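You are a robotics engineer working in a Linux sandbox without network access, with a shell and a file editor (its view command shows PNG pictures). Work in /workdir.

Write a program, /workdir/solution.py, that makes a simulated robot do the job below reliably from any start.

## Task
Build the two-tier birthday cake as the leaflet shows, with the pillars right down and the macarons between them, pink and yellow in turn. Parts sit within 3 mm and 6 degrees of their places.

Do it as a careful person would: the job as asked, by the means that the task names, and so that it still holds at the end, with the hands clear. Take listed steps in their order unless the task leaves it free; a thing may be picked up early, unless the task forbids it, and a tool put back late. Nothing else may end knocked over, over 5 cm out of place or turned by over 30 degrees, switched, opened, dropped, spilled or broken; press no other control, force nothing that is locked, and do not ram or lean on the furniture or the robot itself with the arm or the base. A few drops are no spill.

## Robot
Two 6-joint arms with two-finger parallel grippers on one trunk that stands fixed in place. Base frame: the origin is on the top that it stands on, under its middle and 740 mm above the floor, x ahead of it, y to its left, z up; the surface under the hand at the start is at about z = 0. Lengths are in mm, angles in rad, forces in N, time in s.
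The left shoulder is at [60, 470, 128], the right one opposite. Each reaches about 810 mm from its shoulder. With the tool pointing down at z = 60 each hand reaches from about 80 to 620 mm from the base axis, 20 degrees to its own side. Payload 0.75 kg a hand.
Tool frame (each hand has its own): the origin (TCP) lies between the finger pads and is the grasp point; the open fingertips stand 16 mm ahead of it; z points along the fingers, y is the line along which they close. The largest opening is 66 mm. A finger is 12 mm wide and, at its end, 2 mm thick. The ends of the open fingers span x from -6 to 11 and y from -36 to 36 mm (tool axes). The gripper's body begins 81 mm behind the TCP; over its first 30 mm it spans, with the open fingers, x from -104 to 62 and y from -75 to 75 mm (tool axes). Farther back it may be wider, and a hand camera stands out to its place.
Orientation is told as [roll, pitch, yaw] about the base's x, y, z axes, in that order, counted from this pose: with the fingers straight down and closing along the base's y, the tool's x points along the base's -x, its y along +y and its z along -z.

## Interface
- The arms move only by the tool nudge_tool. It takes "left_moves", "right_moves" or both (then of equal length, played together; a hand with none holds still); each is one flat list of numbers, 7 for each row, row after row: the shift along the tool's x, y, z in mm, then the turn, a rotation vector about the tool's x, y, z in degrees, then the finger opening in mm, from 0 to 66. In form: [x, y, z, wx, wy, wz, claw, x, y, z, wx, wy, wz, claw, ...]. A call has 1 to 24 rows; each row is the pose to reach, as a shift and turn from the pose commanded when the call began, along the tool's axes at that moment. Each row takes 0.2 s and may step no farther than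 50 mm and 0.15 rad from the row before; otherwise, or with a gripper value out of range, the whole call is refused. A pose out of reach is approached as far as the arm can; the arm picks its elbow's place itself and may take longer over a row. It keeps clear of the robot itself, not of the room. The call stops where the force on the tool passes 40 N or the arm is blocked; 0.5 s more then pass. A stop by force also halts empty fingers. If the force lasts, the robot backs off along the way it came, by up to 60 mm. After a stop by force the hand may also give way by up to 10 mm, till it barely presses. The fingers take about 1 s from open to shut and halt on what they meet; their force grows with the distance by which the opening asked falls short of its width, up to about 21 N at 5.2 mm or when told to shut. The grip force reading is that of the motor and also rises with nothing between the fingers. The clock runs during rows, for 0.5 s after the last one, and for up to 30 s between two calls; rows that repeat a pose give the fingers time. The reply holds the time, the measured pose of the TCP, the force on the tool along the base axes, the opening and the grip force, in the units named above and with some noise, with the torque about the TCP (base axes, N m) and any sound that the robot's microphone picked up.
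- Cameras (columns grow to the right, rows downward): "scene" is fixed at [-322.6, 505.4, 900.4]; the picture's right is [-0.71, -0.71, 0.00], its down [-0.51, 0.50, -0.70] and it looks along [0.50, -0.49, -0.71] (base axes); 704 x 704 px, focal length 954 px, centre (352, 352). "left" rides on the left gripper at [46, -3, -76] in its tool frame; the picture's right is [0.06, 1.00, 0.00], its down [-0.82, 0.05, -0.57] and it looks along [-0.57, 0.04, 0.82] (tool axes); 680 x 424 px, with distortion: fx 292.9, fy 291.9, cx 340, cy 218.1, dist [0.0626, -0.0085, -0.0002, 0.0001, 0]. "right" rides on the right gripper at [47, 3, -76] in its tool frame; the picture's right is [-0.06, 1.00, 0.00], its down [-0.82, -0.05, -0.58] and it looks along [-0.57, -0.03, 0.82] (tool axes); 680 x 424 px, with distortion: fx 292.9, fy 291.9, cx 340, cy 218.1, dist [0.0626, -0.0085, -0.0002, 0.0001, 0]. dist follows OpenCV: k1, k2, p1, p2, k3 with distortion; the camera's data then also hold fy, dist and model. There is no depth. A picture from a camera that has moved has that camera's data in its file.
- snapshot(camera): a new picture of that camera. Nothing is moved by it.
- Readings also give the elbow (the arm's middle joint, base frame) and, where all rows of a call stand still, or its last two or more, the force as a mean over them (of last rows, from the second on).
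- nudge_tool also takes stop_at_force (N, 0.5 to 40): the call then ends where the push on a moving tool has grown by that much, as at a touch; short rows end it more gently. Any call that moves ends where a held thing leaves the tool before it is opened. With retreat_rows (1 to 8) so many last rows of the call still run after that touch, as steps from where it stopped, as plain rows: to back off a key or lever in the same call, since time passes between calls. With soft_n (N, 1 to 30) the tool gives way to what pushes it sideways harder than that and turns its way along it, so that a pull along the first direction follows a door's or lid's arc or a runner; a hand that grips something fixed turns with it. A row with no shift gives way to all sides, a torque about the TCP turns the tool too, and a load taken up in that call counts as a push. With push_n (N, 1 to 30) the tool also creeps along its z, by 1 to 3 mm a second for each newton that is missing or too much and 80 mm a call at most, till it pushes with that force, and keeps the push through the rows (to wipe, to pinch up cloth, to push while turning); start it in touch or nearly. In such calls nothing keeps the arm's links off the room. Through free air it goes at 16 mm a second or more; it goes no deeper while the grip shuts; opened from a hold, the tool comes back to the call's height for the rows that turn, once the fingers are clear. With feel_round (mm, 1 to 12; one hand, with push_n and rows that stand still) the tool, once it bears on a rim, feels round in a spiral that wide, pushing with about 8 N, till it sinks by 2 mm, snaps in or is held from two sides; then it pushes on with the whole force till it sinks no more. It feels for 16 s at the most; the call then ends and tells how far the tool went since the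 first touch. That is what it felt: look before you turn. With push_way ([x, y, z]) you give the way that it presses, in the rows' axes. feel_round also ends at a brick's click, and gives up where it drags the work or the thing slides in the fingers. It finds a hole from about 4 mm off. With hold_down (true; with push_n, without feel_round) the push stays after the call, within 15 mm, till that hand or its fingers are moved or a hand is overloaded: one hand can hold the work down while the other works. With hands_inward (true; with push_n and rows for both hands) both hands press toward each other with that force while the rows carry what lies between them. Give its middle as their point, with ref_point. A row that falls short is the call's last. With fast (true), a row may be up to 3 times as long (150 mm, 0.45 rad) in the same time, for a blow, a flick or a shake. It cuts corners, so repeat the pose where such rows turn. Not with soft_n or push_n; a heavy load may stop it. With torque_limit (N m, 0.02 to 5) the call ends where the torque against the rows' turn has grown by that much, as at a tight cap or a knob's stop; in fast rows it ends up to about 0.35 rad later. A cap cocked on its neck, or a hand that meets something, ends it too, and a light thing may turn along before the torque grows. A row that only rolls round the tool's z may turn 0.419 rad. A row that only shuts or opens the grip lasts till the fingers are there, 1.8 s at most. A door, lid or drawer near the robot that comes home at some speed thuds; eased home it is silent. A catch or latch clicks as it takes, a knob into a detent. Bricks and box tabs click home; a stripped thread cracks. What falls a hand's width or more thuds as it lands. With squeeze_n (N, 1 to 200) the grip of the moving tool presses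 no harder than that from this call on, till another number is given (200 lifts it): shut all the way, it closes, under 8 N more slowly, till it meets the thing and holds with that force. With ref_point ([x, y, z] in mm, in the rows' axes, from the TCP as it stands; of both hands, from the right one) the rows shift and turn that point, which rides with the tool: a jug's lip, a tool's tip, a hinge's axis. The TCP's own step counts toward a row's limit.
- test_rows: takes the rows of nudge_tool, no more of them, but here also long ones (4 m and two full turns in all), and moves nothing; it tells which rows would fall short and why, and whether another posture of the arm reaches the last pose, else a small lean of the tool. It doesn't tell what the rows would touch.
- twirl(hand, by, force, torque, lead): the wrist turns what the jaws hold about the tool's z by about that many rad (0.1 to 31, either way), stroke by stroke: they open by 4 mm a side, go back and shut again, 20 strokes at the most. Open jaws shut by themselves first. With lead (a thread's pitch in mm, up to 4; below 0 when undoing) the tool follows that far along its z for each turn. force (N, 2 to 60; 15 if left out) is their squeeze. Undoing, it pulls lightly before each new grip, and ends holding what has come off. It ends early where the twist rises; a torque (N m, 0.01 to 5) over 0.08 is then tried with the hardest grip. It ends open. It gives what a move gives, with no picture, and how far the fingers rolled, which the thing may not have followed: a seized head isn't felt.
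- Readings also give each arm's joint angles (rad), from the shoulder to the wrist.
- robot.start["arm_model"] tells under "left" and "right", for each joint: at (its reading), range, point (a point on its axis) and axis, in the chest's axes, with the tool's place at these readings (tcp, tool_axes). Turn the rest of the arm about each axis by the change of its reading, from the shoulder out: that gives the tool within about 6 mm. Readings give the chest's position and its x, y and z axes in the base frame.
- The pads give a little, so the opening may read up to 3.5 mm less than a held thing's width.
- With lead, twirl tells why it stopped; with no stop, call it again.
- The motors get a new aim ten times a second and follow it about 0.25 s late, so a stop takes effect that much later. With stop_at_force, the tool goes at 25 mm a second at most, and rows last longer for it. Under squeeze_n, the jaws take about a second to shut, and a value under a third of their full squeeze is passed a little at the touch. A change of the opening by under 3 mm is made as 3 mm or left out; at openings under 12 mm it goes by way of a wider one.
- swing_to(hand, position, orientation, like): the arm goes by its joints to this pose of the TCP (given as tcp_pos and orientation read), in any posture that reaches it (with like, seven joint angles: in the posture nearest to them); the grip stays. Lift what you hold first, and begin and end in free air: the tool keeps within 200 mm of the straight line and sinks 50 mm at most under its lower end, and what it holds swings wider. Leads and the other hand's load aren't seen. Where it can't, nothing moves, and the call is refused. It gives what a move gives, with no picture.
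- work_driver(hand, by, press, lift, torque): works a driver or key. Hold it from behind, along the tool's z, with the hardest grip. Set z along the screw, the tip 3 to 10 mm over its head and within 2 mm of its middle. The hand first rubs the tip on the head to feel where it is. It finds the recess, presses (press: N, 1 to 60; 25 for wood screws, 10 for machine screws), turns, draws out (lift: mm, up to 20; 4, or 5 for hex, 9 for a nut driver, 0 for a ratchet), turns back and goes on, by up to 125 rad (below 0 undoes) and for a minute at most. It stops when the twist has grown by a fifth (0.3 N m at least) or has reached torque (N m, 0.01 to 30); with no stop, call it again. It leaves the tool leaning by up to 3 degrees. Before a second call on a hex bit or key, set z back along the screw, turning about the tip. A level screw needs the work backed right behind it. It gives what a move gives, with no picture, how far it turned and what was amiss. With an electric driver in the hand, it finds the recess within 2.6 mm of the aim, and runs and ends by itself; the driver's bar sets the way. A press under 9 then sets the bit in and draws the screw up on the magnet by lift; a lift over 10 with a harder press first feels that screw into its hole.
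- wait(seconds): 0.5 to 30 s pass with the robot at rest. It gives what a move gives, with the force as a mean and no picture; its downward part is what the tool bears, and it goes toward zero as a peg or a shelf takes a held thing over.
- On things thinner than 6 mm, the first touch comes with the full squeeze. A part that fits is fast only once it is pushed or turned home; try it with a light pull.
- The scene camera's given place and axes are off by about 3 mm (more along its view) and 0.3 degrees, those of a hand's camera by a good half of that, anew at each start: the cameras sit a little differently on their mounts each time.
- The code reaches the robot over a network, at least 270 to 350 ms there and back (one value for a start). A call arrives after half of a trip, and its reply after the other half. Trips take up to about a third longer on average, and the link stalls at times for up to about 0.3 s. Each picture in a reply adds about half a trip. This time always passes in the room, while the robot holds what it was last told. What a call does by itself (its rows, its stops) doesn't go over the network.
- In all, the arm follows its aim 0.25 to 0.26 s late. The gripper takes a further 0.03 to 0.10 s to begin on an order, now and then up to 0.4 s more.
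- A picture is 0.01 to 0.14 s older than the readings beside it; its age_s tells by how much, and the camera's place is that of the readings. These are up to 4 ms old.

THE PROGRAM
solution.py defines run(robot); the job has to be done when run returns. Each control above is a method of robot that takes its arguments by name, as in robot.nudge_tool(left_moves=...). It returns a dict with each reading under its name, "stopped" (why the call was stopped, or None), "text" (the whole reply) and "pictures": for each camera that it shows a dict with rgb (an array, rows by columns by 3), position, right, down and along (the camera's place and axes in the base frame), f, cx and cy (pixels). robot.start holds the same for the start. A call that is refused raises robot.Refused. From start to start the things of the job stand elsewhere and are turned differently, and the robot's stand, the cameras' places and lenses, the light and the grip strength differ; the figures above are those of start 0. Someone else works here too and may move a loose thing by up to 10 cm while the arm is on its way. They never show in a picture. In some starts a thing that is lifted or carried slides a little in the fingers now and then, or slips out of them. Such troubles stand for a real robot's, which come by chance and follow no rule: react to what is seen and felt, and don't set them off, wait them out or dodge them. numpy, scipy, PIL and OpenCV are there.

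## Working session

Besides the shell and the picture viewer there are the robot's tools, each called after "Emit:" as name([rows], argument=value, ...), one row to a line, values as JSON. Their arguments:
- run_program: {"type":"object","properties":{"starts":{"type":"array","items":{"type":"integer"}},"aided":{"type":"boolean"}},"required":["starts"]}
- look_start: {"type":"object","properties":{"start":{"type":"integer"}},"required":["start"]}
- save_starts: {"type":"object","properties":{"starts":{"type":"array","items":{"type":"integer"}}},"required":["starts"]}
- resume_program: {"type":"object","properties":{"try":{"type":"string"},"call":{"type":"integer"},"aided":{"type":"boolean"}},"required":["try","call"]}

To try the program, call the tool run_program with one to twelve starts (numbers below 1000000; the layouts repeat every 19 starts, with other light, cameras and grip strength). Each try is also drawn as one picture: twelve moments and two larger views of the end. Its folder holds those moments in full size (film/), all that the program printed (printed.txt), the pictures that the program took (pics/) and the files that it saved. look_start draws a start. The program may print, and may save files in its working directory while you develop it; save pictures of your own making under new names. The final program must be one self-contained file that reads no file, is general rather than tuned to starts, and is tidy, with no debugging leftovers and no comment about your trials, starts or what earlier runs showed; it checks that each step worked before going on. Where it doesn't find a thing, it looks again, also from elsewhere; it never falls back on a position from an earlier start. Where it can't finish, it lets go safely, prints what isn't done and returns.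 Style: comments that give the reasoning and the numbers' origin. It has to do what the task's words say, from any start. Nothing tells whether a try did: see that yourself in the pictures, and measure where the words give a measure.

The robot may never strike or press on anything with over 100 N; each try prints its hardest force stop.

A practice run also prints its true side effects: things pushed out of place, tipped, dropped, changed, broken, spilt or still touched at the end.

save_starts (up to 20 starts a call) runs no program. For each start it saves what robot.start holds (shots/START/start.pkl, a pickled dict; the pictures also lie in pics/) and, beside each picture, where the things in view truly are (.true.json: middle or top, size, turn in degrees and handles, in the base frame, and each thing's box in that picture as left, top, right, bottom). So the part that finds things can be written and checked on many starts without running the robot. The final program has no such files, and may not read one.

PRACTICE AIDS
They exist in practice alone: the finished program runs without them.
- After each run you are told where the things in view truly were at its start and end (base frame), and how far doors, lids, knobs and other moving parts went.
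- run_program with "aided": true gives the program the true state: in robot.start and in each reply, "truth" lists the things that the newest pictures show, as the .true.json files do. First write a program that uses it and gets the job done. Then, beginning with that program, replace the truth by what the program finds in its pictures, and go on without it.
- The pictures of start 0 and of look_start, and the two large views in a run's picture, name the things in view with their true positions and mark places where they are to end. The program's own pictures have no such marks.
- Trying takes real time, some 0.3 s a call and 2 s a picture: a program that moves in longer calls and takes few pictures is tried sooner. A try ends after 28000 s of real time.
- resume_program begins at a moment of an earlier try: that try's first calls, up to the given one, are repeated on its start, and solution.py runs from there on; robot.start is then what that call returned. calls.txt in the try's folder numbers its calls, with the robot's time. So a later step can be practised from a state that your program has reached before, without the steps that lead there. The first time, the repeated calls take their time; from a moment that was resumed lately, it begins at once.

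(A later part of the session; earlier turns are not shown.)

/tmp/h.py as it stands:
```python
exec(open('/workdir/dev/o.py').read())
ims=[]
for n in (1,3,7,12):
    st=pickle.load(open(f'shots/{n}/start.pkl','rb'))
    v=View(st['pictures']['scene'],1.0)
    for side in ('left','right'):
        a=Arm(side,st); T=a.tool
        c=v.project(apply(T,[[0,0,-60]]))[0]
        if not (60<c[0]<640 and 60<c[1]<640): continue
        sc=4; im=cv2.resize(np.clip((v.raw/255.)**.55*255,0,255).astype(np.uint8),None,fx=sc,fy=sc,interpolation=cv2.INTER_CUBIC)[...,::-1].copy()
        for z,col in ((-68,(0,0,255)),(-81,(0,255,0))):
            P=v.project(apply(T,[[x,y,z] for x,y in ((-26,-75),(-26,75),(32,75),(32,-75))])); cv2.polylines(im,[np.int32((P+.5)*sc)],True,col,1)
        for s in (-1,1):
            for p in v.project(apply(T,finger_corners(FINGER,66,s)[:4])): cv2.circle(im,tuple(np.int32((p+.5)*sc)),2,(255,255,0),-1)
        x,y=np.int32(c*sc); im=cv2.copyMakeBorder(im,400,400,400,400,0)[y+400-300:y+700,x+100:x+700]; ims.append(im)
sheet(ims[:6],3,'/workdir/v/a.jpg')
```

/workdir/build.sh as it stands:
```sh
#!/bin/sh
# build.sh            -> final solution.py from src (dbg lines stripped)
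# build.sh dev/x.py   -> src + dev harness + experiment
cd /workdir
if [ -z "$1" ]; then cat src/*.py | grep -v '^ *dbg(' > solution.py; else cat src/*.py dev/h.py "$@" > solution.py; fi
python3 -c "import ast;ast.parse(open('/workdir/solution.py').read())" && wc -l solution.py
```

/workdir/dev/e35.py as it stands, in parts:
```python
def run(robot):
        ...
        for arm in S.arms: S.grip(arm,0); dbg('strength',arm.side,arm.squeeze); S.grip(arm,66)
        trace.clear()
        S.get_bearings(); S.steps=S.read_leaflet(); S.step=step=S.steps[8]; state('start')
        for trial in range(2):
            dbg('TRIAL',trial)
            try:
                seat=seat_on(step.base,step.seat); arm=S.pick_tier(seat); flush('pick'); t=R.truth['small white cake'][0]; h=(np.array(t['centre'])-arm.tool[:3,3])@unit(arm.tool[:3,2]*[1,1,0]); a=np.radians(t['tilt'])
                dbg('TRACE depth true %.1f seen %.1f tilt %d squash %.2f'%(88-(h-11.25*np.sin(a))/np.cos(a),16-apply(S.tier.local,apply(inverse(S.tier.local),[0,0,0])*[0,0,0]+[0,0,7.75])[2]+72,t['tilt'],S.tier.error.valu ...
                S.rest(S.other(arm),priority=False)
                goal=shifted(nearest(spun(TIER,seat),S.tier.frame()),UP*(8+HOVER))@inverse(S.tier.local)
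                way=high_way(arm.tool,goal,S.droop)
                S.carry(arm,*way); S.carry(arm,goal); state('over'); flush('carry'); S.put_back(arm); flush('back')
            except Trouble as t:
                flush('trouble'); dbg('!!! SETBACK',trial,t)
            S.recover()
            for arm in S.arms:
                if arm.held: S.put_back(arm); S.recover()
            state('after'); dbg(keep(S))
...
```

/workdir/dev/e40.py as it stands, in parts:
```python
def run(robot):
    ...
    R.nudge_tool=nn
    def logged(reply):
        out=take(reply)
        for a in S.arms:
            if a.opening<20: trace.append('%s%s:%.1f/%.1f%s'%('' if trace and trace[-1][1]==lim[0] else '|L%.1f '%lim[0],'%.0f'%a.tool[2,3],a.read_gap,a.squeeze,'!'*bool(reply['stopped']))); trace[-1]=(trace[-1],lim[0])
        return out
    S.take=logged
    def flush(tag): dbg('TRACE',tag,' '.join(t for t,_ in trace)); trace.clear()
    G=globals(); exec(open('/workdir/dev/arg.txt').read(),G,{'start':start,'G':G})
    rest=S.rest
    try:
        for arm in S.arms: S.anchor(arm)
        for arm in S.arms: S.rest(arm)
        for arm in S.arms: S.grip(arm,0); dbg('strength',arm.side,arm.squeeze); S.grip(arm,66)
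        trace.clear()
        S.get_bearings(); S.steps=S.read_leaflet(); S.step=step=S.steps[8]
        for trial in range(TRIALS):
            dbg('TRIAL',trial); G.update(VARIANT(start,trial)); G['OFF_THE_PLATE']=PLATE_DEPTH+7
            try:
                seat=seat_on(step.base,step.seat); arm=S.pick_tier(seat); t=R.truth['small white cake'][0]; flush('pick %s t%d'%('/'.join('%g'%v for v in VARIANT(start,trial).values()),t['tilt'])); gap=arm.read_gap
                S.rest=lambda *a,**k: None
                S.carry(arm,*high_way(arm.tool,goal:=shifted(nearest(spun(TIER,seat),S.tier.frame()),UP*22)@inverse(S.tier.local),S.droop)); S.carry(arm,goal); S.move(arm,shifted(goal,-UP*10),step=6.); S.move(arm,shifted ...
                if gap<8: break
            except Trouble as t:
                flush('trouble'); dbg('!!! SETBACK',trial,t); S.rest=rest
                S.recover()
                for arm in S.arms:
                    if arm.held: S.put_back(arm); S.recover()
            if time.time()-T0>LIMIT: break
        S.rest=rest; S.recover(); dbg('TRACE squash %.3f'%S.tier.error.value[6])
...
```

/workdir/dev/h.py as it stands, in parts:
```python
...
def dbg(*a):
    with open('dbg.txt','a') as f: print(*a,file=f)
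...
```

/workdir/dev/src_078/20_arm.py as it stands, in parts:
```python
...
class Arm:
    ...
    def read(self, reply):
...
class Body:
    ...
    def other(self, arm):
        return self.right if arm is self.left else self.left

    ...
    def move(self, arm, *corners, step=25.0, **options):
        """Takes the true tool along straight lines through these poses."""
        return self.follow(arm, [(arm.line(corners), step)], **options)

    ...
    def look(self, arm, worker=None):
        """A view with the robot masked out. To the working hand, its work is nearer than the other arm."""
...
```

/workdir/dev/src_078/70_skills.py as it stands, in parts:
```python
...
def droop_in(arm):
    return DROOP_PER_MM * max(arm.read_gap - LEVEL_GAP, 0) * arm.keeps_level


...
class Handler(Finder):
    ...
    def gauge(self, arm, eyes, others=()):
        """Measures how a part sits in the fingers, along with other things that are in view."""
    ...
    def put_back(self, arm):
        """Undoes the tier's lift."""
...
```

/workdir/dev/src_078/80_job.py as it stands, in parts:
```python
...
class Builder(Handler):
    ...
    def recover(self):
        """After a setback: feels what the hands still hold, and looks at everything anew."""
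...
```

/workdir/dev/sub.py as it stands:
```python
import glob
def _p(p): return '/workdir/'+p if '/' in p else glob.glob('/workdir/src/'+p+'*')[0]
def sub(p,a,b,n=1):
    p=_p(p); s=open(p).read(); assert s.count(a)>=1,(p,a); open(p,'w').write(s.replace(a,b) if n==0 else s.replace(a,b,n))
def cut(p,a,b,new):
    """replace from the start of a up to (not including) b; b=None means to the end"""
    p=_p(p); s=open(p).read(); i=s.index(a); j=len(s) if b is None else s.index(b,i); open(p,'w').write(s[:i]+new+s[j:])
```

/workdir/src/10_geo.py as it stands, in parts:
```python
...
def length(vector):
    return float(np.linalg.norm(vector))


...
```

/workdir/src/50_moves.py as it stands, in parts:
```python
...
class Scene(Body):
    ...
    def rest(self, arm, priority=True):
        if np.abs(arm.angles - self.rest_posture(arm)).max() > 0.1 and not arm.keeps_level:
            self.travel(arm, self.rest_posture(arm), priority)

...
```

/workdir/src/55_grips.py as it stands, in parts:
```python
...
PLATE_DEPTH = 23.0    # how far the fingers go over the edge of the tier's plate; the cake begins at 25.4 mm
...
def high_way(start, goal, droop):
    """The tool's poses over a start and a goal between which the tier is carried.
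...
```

```bash
cd /workdir && for s in 114 116 124 127 145; do echo "## $s"; grep -n 'TRACE\|SETBACK\|TEXT\|MOVED\|gauge\|fit0' runs/080_start$s/dbg.txt | cut -c1-260 | head -24; done; ls runs/080_start116/film
```

```text
## 114
1:   ~~TEXT 2 left joints allow a turn about the tool's z of: [2.967, -2.967]
2:   ~~TEXT 3 right joints allow a turn about the tool's z of: [2.967, -2.967]
3:   ~~TEXT 4 left joints allow a turn about the tool's z of: [2.967, -2.967]
5:   ~~TEXT 5 left joints allow a turn about the tool's z of: [2.967, -2.967]
6:   ~~TEXT 6 right joints allow a turn about the tool's z of: [2.967, -2.967]
8:   ~~TEXT 7 right joints allow a turn about the tool's z of: [2.967, -2.967]
9:   ~~TEXT 9 taken
10:   ~~TEXT 11 taken
11:   ~~TEXT 13 taken
101:      fit001 top tier 0.80
103:      fit002 top tier 0.83
106:      gauge rec004.pkl 
108:      fit003 top tier 0.57
111:TRACE pick 23 t6 |L5.2 78:20.0/0.3 78:17.2/0.2 77:12.8/3.8 77:12.5/3.2 81:12.2/6.9 |L6.2 81:12.2/7.3 93:12.2/7.7
112:   ~~MOVED small white cake [ 303. -275.  143.] by 46 call 73
114:   ~~MOVED small white cake [ 302. -272.  191.] by 48 call 74
116:   ~~MOVED small white cake [ 291. -198.  190.] by 75 call 75
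120:TRACE trouble |L6.2 134:12.2/7.3 176:12.2/7.0 174:12.2/7.0 176:13.5/7.7 171:15.2/7.3 170:15.2/6.3
121:!!! SETBACK 0 the right arm was held up on its way
153:   ~~MOVED small white cake [ 277. -213.  206.] by 26 call 92
154:   ~~MOVED small white cake [ 274. -325.  207.] by 62 call 93
155:   ~~MOVED small white cake [ 288. -341.   54.] by 18 call 100
194:TRACE trouble |L6.2 169:15.0/6.3 169:14.5/4.8 169:14.5/5.5 169:14.5/5.4 169:14.5/5.3 169:14.5/5.3 169:14.5/4.8 169:14.5/5.7 191:14.5/5.1 193:14.5/5.1 159:14.5/5.1 126:14.5/5.1 94:14.5/5.3 84:14.5/5.3 78:14.2/4.6 78:19.0/2.7 81:19.0/0.1
195:!!! SETBACK 1 neither hand can bring the top tier to its place
## 116
1:   ~~TEXT 2 left joints allow a turn about the tool's z of: [2.967, -2.967]
2:   ~~TEXT 3 right joints allow a turn about the tool's z of: [2.967, -2.967]
3:   ~~TEXT 4 left joints allow a turn about the tool's z of: [2.967, -2.967]
5:   ~~TEXT 5 left joints allow a turn about the tool's z of: [2.967, -2.967]
6:   ~~TEXT 6 right joints allow a turn about the tool's z of: [2.967, -2.967]
8:   ~~TEXT 7 right joints allow a turn about the tool's z of: [2.967, -2.967]
9:   ~~TEXT 9 taken
10:   ~~TEXT 11 taken
11:   ~~TEXT 13 taken
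96:      fit001 top tier 0.80
98:      fit002 top tier 0.80
101:      gauge rec004.pkl 
103:      fit003 top tier 0.78
106:TRACE pick 23 t7 |L5.2 79:17.5/0.5 77:17.5/0.2 76:12.2/4.7 76:12.2/4.3 81:12.9/6.5 |L6.2 81:12.9/6.1 93:12.9/5.9
107:   ~~MOVED small white cake [ 384. -385.  142.] by 45 call 74
109:   ~~MOVED small white cake [ 383. -386.  189.] by 47 call 75
111:   ~~MOVED small white cake [ 361. -313.  188.] by 76 call 76
113:   ~~MOVED small white cake [ 358. -262.  189.] by 51 call 77
115:   ~~MOVED small white cake [ 368. -240.  195.] by 25 call 78
116:   ~~TEXT 78 stopped in row 12 (right hand): the held thing left the tool; the commanded pose is now the measured one
118:TRACE trouble |L6.2 132:12.9/6.2 173:13.3/7.3 172:13.3/7.2 175:13.3/7.5 175:8.8/5.3!
119:!!! SETBACK 0 the right arm was held up on its way
120:   ~~MOVED small white cake [ 371. -239.  185.] by 3 call 86
155:   ~~MOVED small white cake [ 390. -329.  208.] by 39 call 94
## 124
1:   ~~TEXT 2 left joints allow a turn about the tool's z of: [2.967, -2.967]
2:   ~~TEXT 3 right joints allow a turn about the tool's z of: [2.967, -2.967]
3:   ~~TEXT 4 left joints allow a turn about the tool's z of: [2.967, -2.967]
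5:   ~~TEXT 5 left joints allow a turn about the tool's z of: [2.967, -2.967]
6:   ~~TEXT 6 right joints allow a turn about the tool's z of: [2.967, -2.967]
8:   ~~TEXT 7 right joints allow a turn about the tool's z of: [2.967, -2.967]
9:   ~~TEXT 9 taken
10:   ~~TEXT 11 taken
11:   ~~TEXT 13 taken
96:      fit001 top tier 0.84
98:      fit002 top tier 0.83
101:      gauge rec004.pkl 
103:      fit003 top tier 0.67
106:TRACE pick 23 t7 |L5.2 78:17.2/0.6 76:17.2/0.3 76:12.6/5.4 76:12.4/3.2 79:13.0/6.0 |L6.2 79:13.0/6.1 94:13.0/6.4
107:   ~~MOVED small white cake [ 375. -274.  142.] by 45 call 74
109:   ~~MOVED small white cake [ 374. -276.  191.] by 49 call 75
111:   ~~MOVED small white cake [ 355. -198.  188.] by 80 call 76
113:   ~~MOVED small white cake [ 337. -120.  189.] by 80 call 77
115:   ~~MOVED small white cake [319. -44. 190.] by 78 call 78
118:      gauge rec005.pkl 
120:      fit004 top tier 0.03
122:TRACE trouble |L6.2 130:13.0/6.4 172:13.0/6.0 170:13.0/6.7 170:13.0/6.6 172:13.0/6.3 147:13.0/6.5 137:13.0/5.7 129:13.0/6.7
123:!!! SETBACK 0 the top tier is not to be seen in the fingers
146:   ~~MOVED small white cake [ 346. -153.  169.] by 40 call 96
## 127
1:   ~~TEXT 2 left joints allow a turn about the tool's z of: [2.967, -2.967]
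2:   ~~TEXT 3 right joints allow a turn about the tool's z of: [2.967, -2.967]
3:   ~~TEXT 4 left joints allow a turn about the tool's z of: [2.967, -2.967]
5:   ~~TEXT 5 left joints allow a turn about the tool's z of: [2.967, -2.967]
6:   ~~TEXT 6 right joints allow a turn about the tool's z of: [2.967, -2.967]
8:   ~~TEXT 7 right joints allow a turn about the tool's z of: [2.967, -2.967]
9:   ~~TEXT 9 taken
10:   ~~TEXT 11 taken
11:   ~~TEXT 13 taken
96:      fit001 top tier 0.84
98:      fit002 top tier 0.81
101:      gauge rec004.pkl 
103:      fit003 top tier 0.75
106:TRACE pick 23 t8 |L5.2 79:19.0/0.7 76:19.0/0.5 76:12.8/5.6 76:12.2/4.0 80:13.0/6.3 |L6.2 80:13.0/6.3 94:13.0/6.5
107:   ~~MOVED small white cake [ 383. -309.  143.] by 46 call 75
109:   ~~MOVED small white cake [ 383. -311.  192.] by 49 call 76
111:   ~~MOVED small white cake [ 368. -241.  189.] by 72 call 77
113:   ~~MOVED small white cake [ 370. -178.  191.] by 63 call 78
115:   ~~MOVED small white cake [ 351. -107.  187.] by 74 call 79
117:   ~~MOVED small white cake [337. -38. 189.] by 70 call 80
120:      gauge rec005.pkl 
122:      fit004 top tier 0.19
124:TRACE trouble |L6.2 133:13.0/6.5 175:13.0/7.3 172:13.0/6.8 174:13.0/6.5 172:13.2/7.3 174:13.2/7.3 151:13.2/6.9 141:13.2/6.9 128:13.2/6.9
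125:!!! SETBACK 0 the top tier is not to be seen in the fingers
## 145
1:   ~~TEXT 2 left joints allow a turn about the tool's z of: [2.967, -2.967]
2:   ~~TEXT 3 right joints allow a turn about the tool's z of: [2.967, -2.967]
3:   ~~TEXT 4 left joints allow a turn about the tool's z of: [2.967, -2.967]
5:   ~~TEXT 5 left joints allow a turn about the tool's z of: [2.967, -2.967]
6:   ~~TEXT 6 right joints allow a turn about the tool's z of: [2.967, -2.967]
8:   ~~TEXT 7 right joints allow a turn about the tool's z of: [2.967, -2.967]
9:   ~~TEXT 9 taken
10:   ~~TEXT 11 taken
11:   ~~TEXT 13 taken
95:      fit001 top tier 0.86
97:      fit002 top tier 0.84
100:      gauge rec004.pkl 
102:      fit003 top tier 0.78
105:TRACE pick 23 t8 |L5.2 79:18.5/0.0 76:18.5/0.7 75:12.5/4.2 75:12.5/3.4 80:13.2/6.2 |L6.2 80:13.2/6.0 92:13.2/6.4
106:   ~~MOVED small white cake [ 392. -308.  142.] by 47 call 75
108:   ~~MOVED small white cake [ 392. -311.  191.] by 49 call 76
110:   ~~MOVED small white cake [ 374. -245.  191.] by 68 call 77
113:   ~~MOVED small white cake [ 360. -130.  193.] by 61 call 79
115:   ~~MOVED small white cake [330. -55. 189.] by 81 call 80
118:      gauge rec005.pkl 
120:      fit004 top tier 0.45
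122:TRACE tilt 2
123:TRACE carried |L6.2 131:13.2/6.4 174:13.2/6.2 174:13.2/6.1 175:11.9/6.2 169:13.2/7.1 170:12.5/5.5 151:12.5/5.6 138:12.5/6.0 129:12.5/6.0
124:   ~~MOVED small white cake [ 366. -177.  166.] by 32 call 85
00_0s.png
01_17s.png
02_39s.png
03_79s.png
04_98s.png
05_147s.png
06_176s.png
07_210s.png
08_254s.png
09_320s.png
10_377s.png
11_429s.png
```

View /workdir/runs/080_start116/film.png

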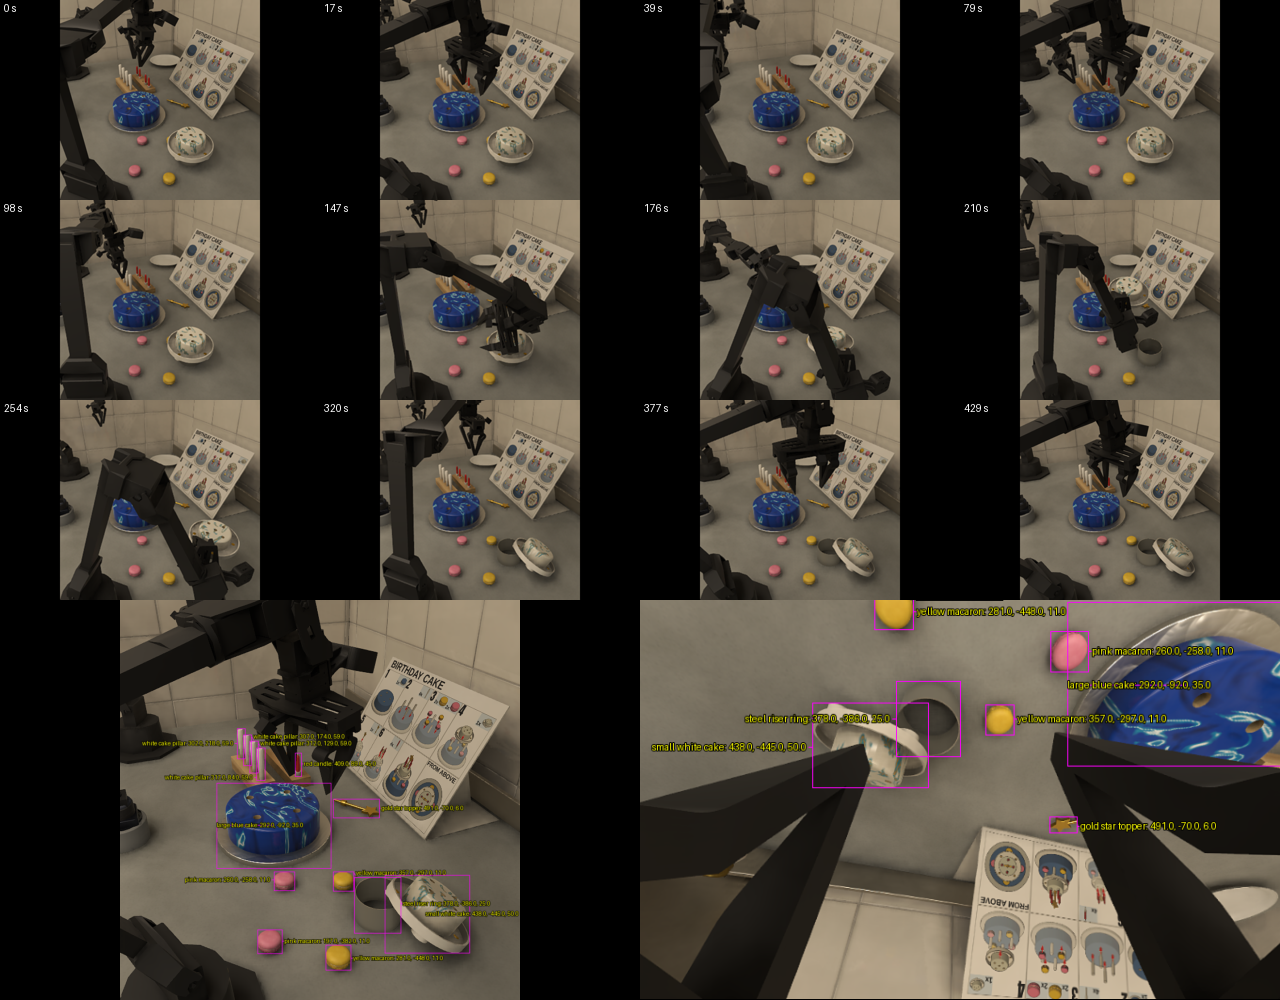

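```bash
cd /workdir && for s in 113 115 124 125 127 145 114 116; do echo "## $s"; grep -n 'gauge\|fit0\|slip' runs/080_start$s/dbg.txt | cut -c1-200 | head -24; done; grep -n "def put_back" -A22 dev/src_071/70_skills.py; grep -n "def note_slip" -A45 src/70_skills.py; cat dev/mont.py; cat dev/xlib.py | head -40
```

```text
## 113
115:      fit001 top tier 0.90
117:      fit002 top tier 0.90
122:      gauge rec004.pkl 
124:      fit003 top tier 0.74
125:      slip [-1.04  3.5   1.08] [-0.15  0.05 -0.32] gap 13.3
144:      gauge rec005.pkl 
146:      fit004 top tier 0.28
147:      slip [-0.17 -0.17  0.58] [-0.58 -0.59  0.7 ] gap 13.3
226:      fit005 top tier 0.88
228:      fit006 top tier 0.90
231:      gauge rec008.pkl 
233:      fit007 top tier 0.78
234:      slip [-1.42  2.62  0.42] [ 0.5   0.3  -0.94] gap 13.9
## 115
95:      fit001 top tier 0.88
97:      fit002 top tier 0.88
100:      gauge rec004.pkl 
102:      fit003 top tier 0.80
103:      slip [-1.02  3.55  0.48] [ 0.11  0.11 -1.57] gap 12.5
119:      gauge rec005.pkl 
121:      fit004 top tier 0.68
122:      slip [ 0.02 -0.92 -0.16] [ 0.2  -0.03 -0.1 ] gap 12.5
131:      fit005 top tier 0.89
133:      fit006 top tier 0.88
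136:      gauge rec008.pkl 
138:      fit007 top tier 0.74
139:      slip [0.77 3.75 0.02] [0.18 0.07 1.55] gap 13.9
153:      gauge rec009.pkl 
155:      fit008 top tier 0.29
156:      slip [-0.06  0.57  1.95] [-1.51  0.45 -0.65] gap 13.9
## 124
96:      fit001 top tier 0.84
98:      fit002 top tier 0.83
101:      gauge rec004.pkl 
103:      fit003 top tier 0.67
104:      slip [-0.76  3.    2.53] [ 0.89 -0.26 -3.08] gap 13.0
118:      gauge rec005.pkl 
120:      fit004 top tier 0.03
121:      slip [-0. -0.  0.] [0. 0. 0.] gap 13.0
169:      fit005 top tier 0.84
171:      fit006 top tier 0.81
174:      gauge rec008.pkl 
176:      fit007 top tier 0.73
177:      slip [1.25 2.25 0.87] [ 1.19 -0.06 -0.97] gap 13.0
188:      gauge rec009.pkl 
190:      fit008 top tier 0.01
191:      slip [-0.57 -2.57  1.55] [ 8.26 -4.8  -4.4 ] gap 14.0
## 125
96:      fit001 top tier 0.83
98:      fit002 top tier 0.84
101:      gauge rec004.pkl 
103:      fit003 top tier 0.66
104:      slip [0.84 1.68 0.82] [ 0.9   0.43 -0.53] gap 13.3
118:      gauge rec005.pkl 
120:      fit004 top tier 0.46
121:      slip [-0.22 -0.93  0.93] [-0.34 -0.36  0.47] gap 13.3
128:      fit005 top tier 0.84
130:      fit006 top tier 0.85
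133:      gauge rec008.pkl 
135:      fit007 top tier 0.64
136:      slip [0.02 1.33 0.96] [ 1.48  0.84 -0.96] gap 12.9
149:      gauge rec009.pkl 
151:      fit008 top tier 0.19
152:      slip [ 0.2   0.1  -0.55] [ 0.84 -0.03 -0.18] gap 12.9
## 127
96:      fit001 top tier 0.84
98:      fit002 top tier 0.81
101:      gauge rec004.pkl 
103:      fit003 top tier 0.75
104:      slip [-0.54  2.11  0.21] [ 0.18 -0.34 -0.66] gap 13.0
120:      gauge rec005.pkl 
122:      fit004 top tier 0.19
123:      slip [-1.23 -3.51  0.54] [0.46 0.68 1.86] gap 13.2
## 145
95:      fit001 top tier 0.86
97:      fit002 top tier 0.84
100:      gauge rec004.pkl 
102:      fit003 top tier 0.78
103:      slip [-0.55  1.02  0.38] [ 0.92  0.01 -0.55] gap 13.2
118:      gauge rec005.pkl 
120:      fit004 top tier 0.45
121:      slip [-2.98 -3.43  0.29] [-0.66  0.7   5.52] gap 12.5
131:      fit005 top tier 0.04
## 114
101:      fit001 top tier 0.80
103:      fit002 top tier 0.83
106:      gauge rec004.pkl 
108:      fit003 top tier 0.57
109:      slip [-0.46  3.83 -1.79] [ 0.87  1.3  -1.77] gap 12.2
## 116
96:      fit001 top tier 0.80
98:      fit002 top tier 0.80
101:      gauge rec004.pkl 
103:      fit003 top tier 0.78
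104:      slip [2.23 2.26 0.94] [1.39 0.49 0.8 ] gap 12.9
258:    def put_back(self, arm):
259-        """Undoes the tier's lift. The fingers open half way down, for rolling back would wring the plate."""
260-        stand, lift = shifted(self.riser.frame(), UP * RISER_TOP), self.lift
261-        if length((arm.tool - lift[-1])[:2, 3]) > 15:
262-            self.move(arm, *high_way(arm.tool, lift[-1], droop_in(arm)), step=8.0)
263-        self.roll(arm, (5, 4, 3, 2))
264-        arm.held = None
265-        self.tier.put(stand, squash=0.02)
266-        self.tier.may_lean = True       # the ring may have been dragged to under one of its sockets
267-        self.grip(arm, LOOSE_ON_PLATE)
268-        self.move(arm, *lift[1::-1], backed(lift[0], SHORT_OF_CAKE), step=3.0)
269-        self.grip(arm, OPEN_FOR_PLATE)
270-        self.move(arm, backed(arm.tool, 70), step=8.0)
271-
272-    # Setting down
273-
274-    def lay_aside(self, arm):
275-        """Lowers a part onto a free spot of the work top, so that it does not fall when let go."""
276-        if arm.keeps_level:
277-            return self.put_back(arm)
278-        thing, side = arm.held, np.sign(arm.shoulder[1])
279-        room, found, balls = self.room(), NONE, thing_balls(thing.shape)
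280-        for x, y, spin in itertools.product(range(120, 421, 30), range(80, 411, 30), range(-180, 180, 45)):
138:    def note_slip(self, arm, views):
139-        """Tries whether the part fits the pictures clearly better at a clearly different spot in the fingers."""
140-        def trial(local, spread, reaches):
141-            tally = self.match(views, [in_hand(arm, local, spread)], reaches)
142-            for view in views:
143-                view.error.value = view.arm.bias.copy()
144-            count = sum(borne_out.sum() for _, borne_out in tally.values())
145-            return agreement(tally, thing), agreement(tally, thing) * np.sqrt(count)
146-
147-        thing, (was, spread) = arm.held, arm.hold
148-        hinge, down = np.eye(3)[0 if thing.shape is TIER else 1], -arm.tool[2, :3] * [1, 0, 1]
149-        share, score = trial(was, spread, (8, 4, 2))
150-        found, points = (score, arm.hold), thing_balls(thing.shape)[:, :3]
151-        sights = np.array([unit(point - arm.camera[:3, 3]) for point in apply(was, points)])
152-        for slide, away, swing, odds in SLIPS:
153-            if share < (0.6 if swing or away else 0.85):
154-                pivot = PAD + slide * down + away * unit(PAD - arm.camera[:3, 3])
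155-                seen, score = trial(pose(pivot, turn(hinge * swing)) @ pose(-PAD) @ was, 2 * AS_SLIPPED, (24, 12, 4, 2))
156-                # A change along the line of sight hardly shows, and is too easily imagined.
157-                if np.linalg.norm(np.cross(apply(thing.local, points) - apply(was, points), sights), axis=1).mean() < 2.0:
158-                    seen, odds = 0, 0.58
159-                share, found = max(share, seen), best([found, (odds * score, (thing.local, AS_SLIPPED))])
160-        dbg('      hyp', 'SLIPPED' * (found[1] is not arm.hold), '%.2f' % share)
161-        arm.hold = found[1]
162-
163-    def gauge(self, arm, eyes, others=()):
164-        """Measures how a part sits in the fingers, along with other things that are in view."""
165-        thing, views = arm.held, [self.look(eye, arm) for eye in eyes]
166-        if not self.holds(arm, thing.shape):
167-            raise Trouble(f"the {thing.shape.name} has slipped out")
168-        dbg('      gauge', record(self, views, [thing, *others]), (was := arm.hold[0]) is None or '')
169-        self.note_slip(arm, views)
170-        tally = self.measure(views, [in_hand(arm, *arm.hold), *others])
171-        if thing.shape is TIER:       # it keeps sinking a little
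172-            arm.hold = (thing.local, AS_SLIPPED)
173-        dbg('      slip', apply(inverse(was) @ thing.local, apply(inverse(was), PAD)) - apply(inverse(was), PAD), np.degrees(turn_of(inverse(was) @ thing.local)), 'gap', arm.read_gap)
174-        if best_agreement(tally, thing) < 0.3:
175-            raise Trouble(f"the {thing.shape.name} is not to be seen in the fingers")
176-        return tally
177-
178-    def pick(self, arm, thing, tool):
179-        shape, grip = thing.shape, inverse(thing.frame()) @ tool
180-        self.rest(self.other(arm))
181-        # The fingers open as wide as leaves them no less room outside than inside.
182-        room = self.room([thing])
183-        arm.opening = shape.width + max((18, 14, PLAY), key=lambda play: min(
import sys,cv2,numpy as np
# usage: mont.py out cols scale files...
out,cols,sc=sys.argv[1],int(sys.argv[2]),float(sys.argv[3])
ims=[]
for f in sys.argv[4:]:
    im=cv2.imread(f); im=cv2.resize(im,None,fx=sc,fy=sc,interpolation=cv2.INTER_AREA if sc<1 else cv2.INTER_CUBIC)
    cv2.putText(im,f.split('/')[-1][:-4],(3,14),0,0.45,(0,255,0),1); ims.append(im)
H=max(i.shape[0] for i in ims);W=max(i.shape[1] for i in ims)
rows=-(-len(ims)//cols); M=np.zeros((H*rows,W*cols,3),np.uint8)
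for k,i in enumerate(ims): M[k//cols*H:k//cols*H+i.shape[0],k%cols*W:k%cols*W+i.shape[1]]=i
cv2.imwrite(out,M)
import numpy as np, pickle, time, os
from scipy.spatial.transform import Rotation as Rot
R0=np.diag([-1.,1,-1])
def Rof(o): return Rot.from_euler('xyz',o).as_matrix()@R0
def oof(R): return Rot.from_matrix(R@R0).as_euler('xyz')
def Rz(a): return Rot.from_euler('z',a,degrees=True).as_matrix()
def Ry(a): return Rot.from_euler('y',a,degrees=True).as_matrix()
def Rx(a): return Rot.from_euler('x',a,degrees=True).as_matrix()
CAM={'left':np.array([46,-3,-76.]),'right':np.array([47,3,-76.])}
class X:
    def __init__(s,robot):
        s.r=robot; s.last=robot.start; s.cmd={}; s.op={h:robot.start[h+'_opening'] for h in('left','right')}; s.log=[]
    def swing(s,h,p,R,like=None):
        kw={} if like is None else {'like':list(like)}
        s.last=s.r.swing_to(hand=h,position=[float(x) for x in p],orientation=[float(x) for x in oof(R)],**kw)
        s.cmd[h]=(np.array(p,float),R); s.pr(h,'swing')
    def pr(s,h,tag):
        l=s.last;p,R=s.cmd[h]
        s.log.append({**{k:v for k,v in l.items() if k not in('truth','pictures')},'cmd':dict(s.cmd),'tag':tag,'hand':h})
        print(tag,h,'t',l['time_s'],'cmd',p.round(1),oof(R).round(3),'dp',(np.array(l[h+'_tcp_pos'])-p).round(1),'dr',np.degrees(Rot.from_matrix(Rof(l[h+'_orientation'])@R.T).as_rotvec()).round(2),'F',l[h+'_contact_force'],'op',l[h+'_opening'],l[h+'_gripper_force'],l['stopped'],file=open('dbg.txt','a'))
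    def rows(s,h,p,R,op,step,hold):
        p0,Ra=s.cmd[h]; d=Ra.T@(np.array(p,float)-p0); w=Rot.from_matrix(Ra.T@R).as_rotvec()
        n=max(1,int(np.ceil(max(np.linalg.norm(d)/step,np.linalg.norm(w)/0.14))))
        return [[*(d*min(k,n)/n),*np.degrees(w*min(k,n)/n),op] for k in range(1,n+1+hold)]
    def go(s,h,p,R=None,op=None,step=35,hold=0,**kw):
        if R is None: R=s.cmd[h][1]
        if op is not None: s.op[h]=op
        rows=s.rows(h,p,R,s.op[h],step,hold)
        if len(rows)>24:
            p0,Ra=s.cmd[h]
            s.go(h,(p0+p)/2,Ra@Rot.from_rotvec(Rot.from_matrix(Ra.T@R).as_rotvec()/2).as_matrix(),None,step,0,**kw)
            return s.go(h,p,R,None,step,hold,**kw)
        s.last=s.r.nudge_tool(**{h+'_moves':[float(x) for r in rows for x in r]},**kw)
        s.cmd[h]=(np.array(p,float),R); s.pr(h,'go'); return s.last
    def snap(s,c,tag=''):
        t=time.time(); o=s.r.snapshot(camera=c); o=dict(o); o['tag']=tag; o['cam']=c; o['cmd']=dict(s.cmd); s.log.append(o); return o
    def save(s): pickle.dump(s.log,open('log.pkl','wb'))
```

```bash
cd /workdir/runs && python3 ../dev/mont.py /tmp/m.png 3 0.55 080_start113/fit004.jpg 080_start115/fit008.jpg 080_start124/fit004.jpg 080_start124/fit008.jpg 080_start125/fit008.jpg 080_start127/fit004.jpg 080_start145/fit004.jpg 080_start125/fit004.jpg 080_start115/fit004.jpg
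```

```text
(no output)
```

View /tmp/m.png

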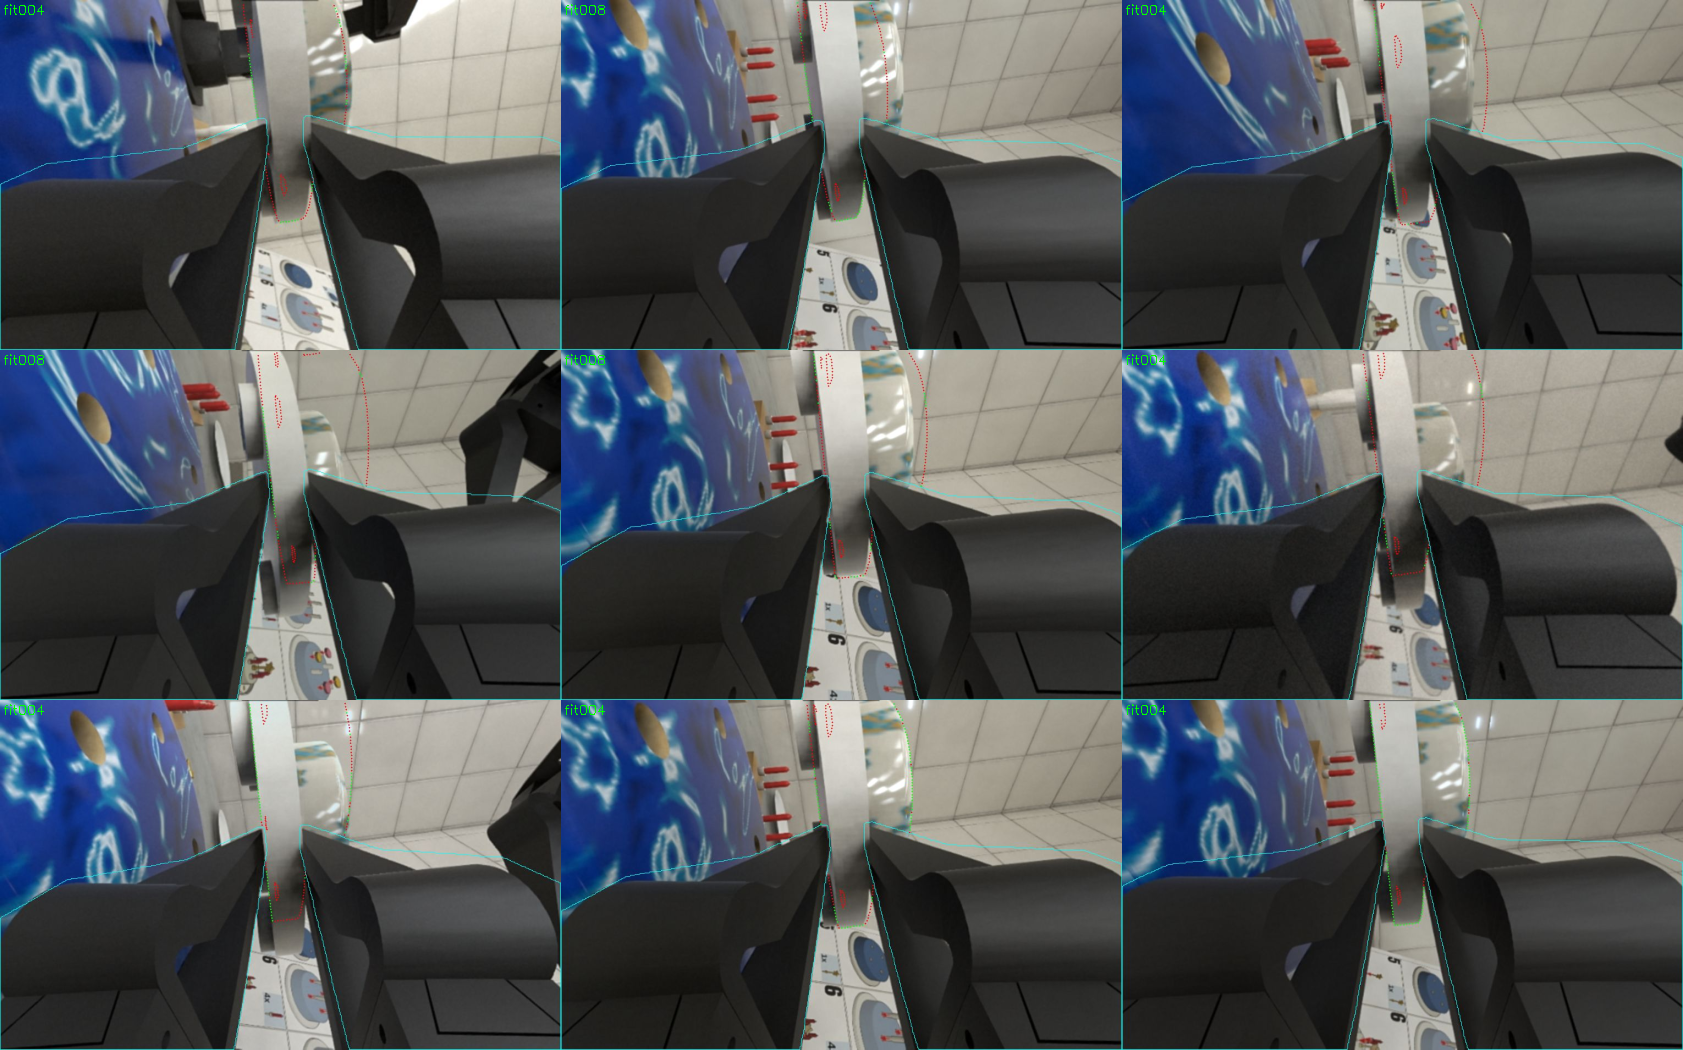

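```bash
cd /workdir && python3 - <<'EOF'
exec(open('/workdir/dev/sub.py').read())
sub('70_',"""        if length((arm.tool - lift[-1])[:2, 3]) > 15:
            self.move(arm, *high_way(arm.tool, lift[-1], droop_in(arm)), step=8.0)
""","""        if length((arm.tool - lift[-1])[:2, 3]) > 15:
            self.rest(self.other(arm), priority=False)
            self.move(arm, *high_way(arm.tool, lift[-1], droop_in(arm)), step=8.0)
""")
sub('dev/e40.py',"""                S.rest=lambda *a,**k: None
""","""                S.rest(S.other(arm),priority=False)
""")
sub('dev/e40.py',"""S.gauge(arm,[arm]); dbg('TRACE tilt',R.truth['small white cake'][0]['tilt']); flush('carried'); S.put_back(arm); flush('back')""",
"""flush('carried'); S.put_back(arm); flush('back'); S.look(arm); t=R.truth['small white cake'][0]; dbg('TRACE at',t['centre'],t['tilt'],t['yaw']); S.recover()""")
open('/workdir/dev/arg.txt','w').write("G['TRIALS']=3; G['LIMIT']=750\nG['VARIANT']=lambda start,trial: dict(PLATE_DEPTH=23)\n")
EOF
./build.sh dev/e40.py
```

```text
2355 solution.py
```

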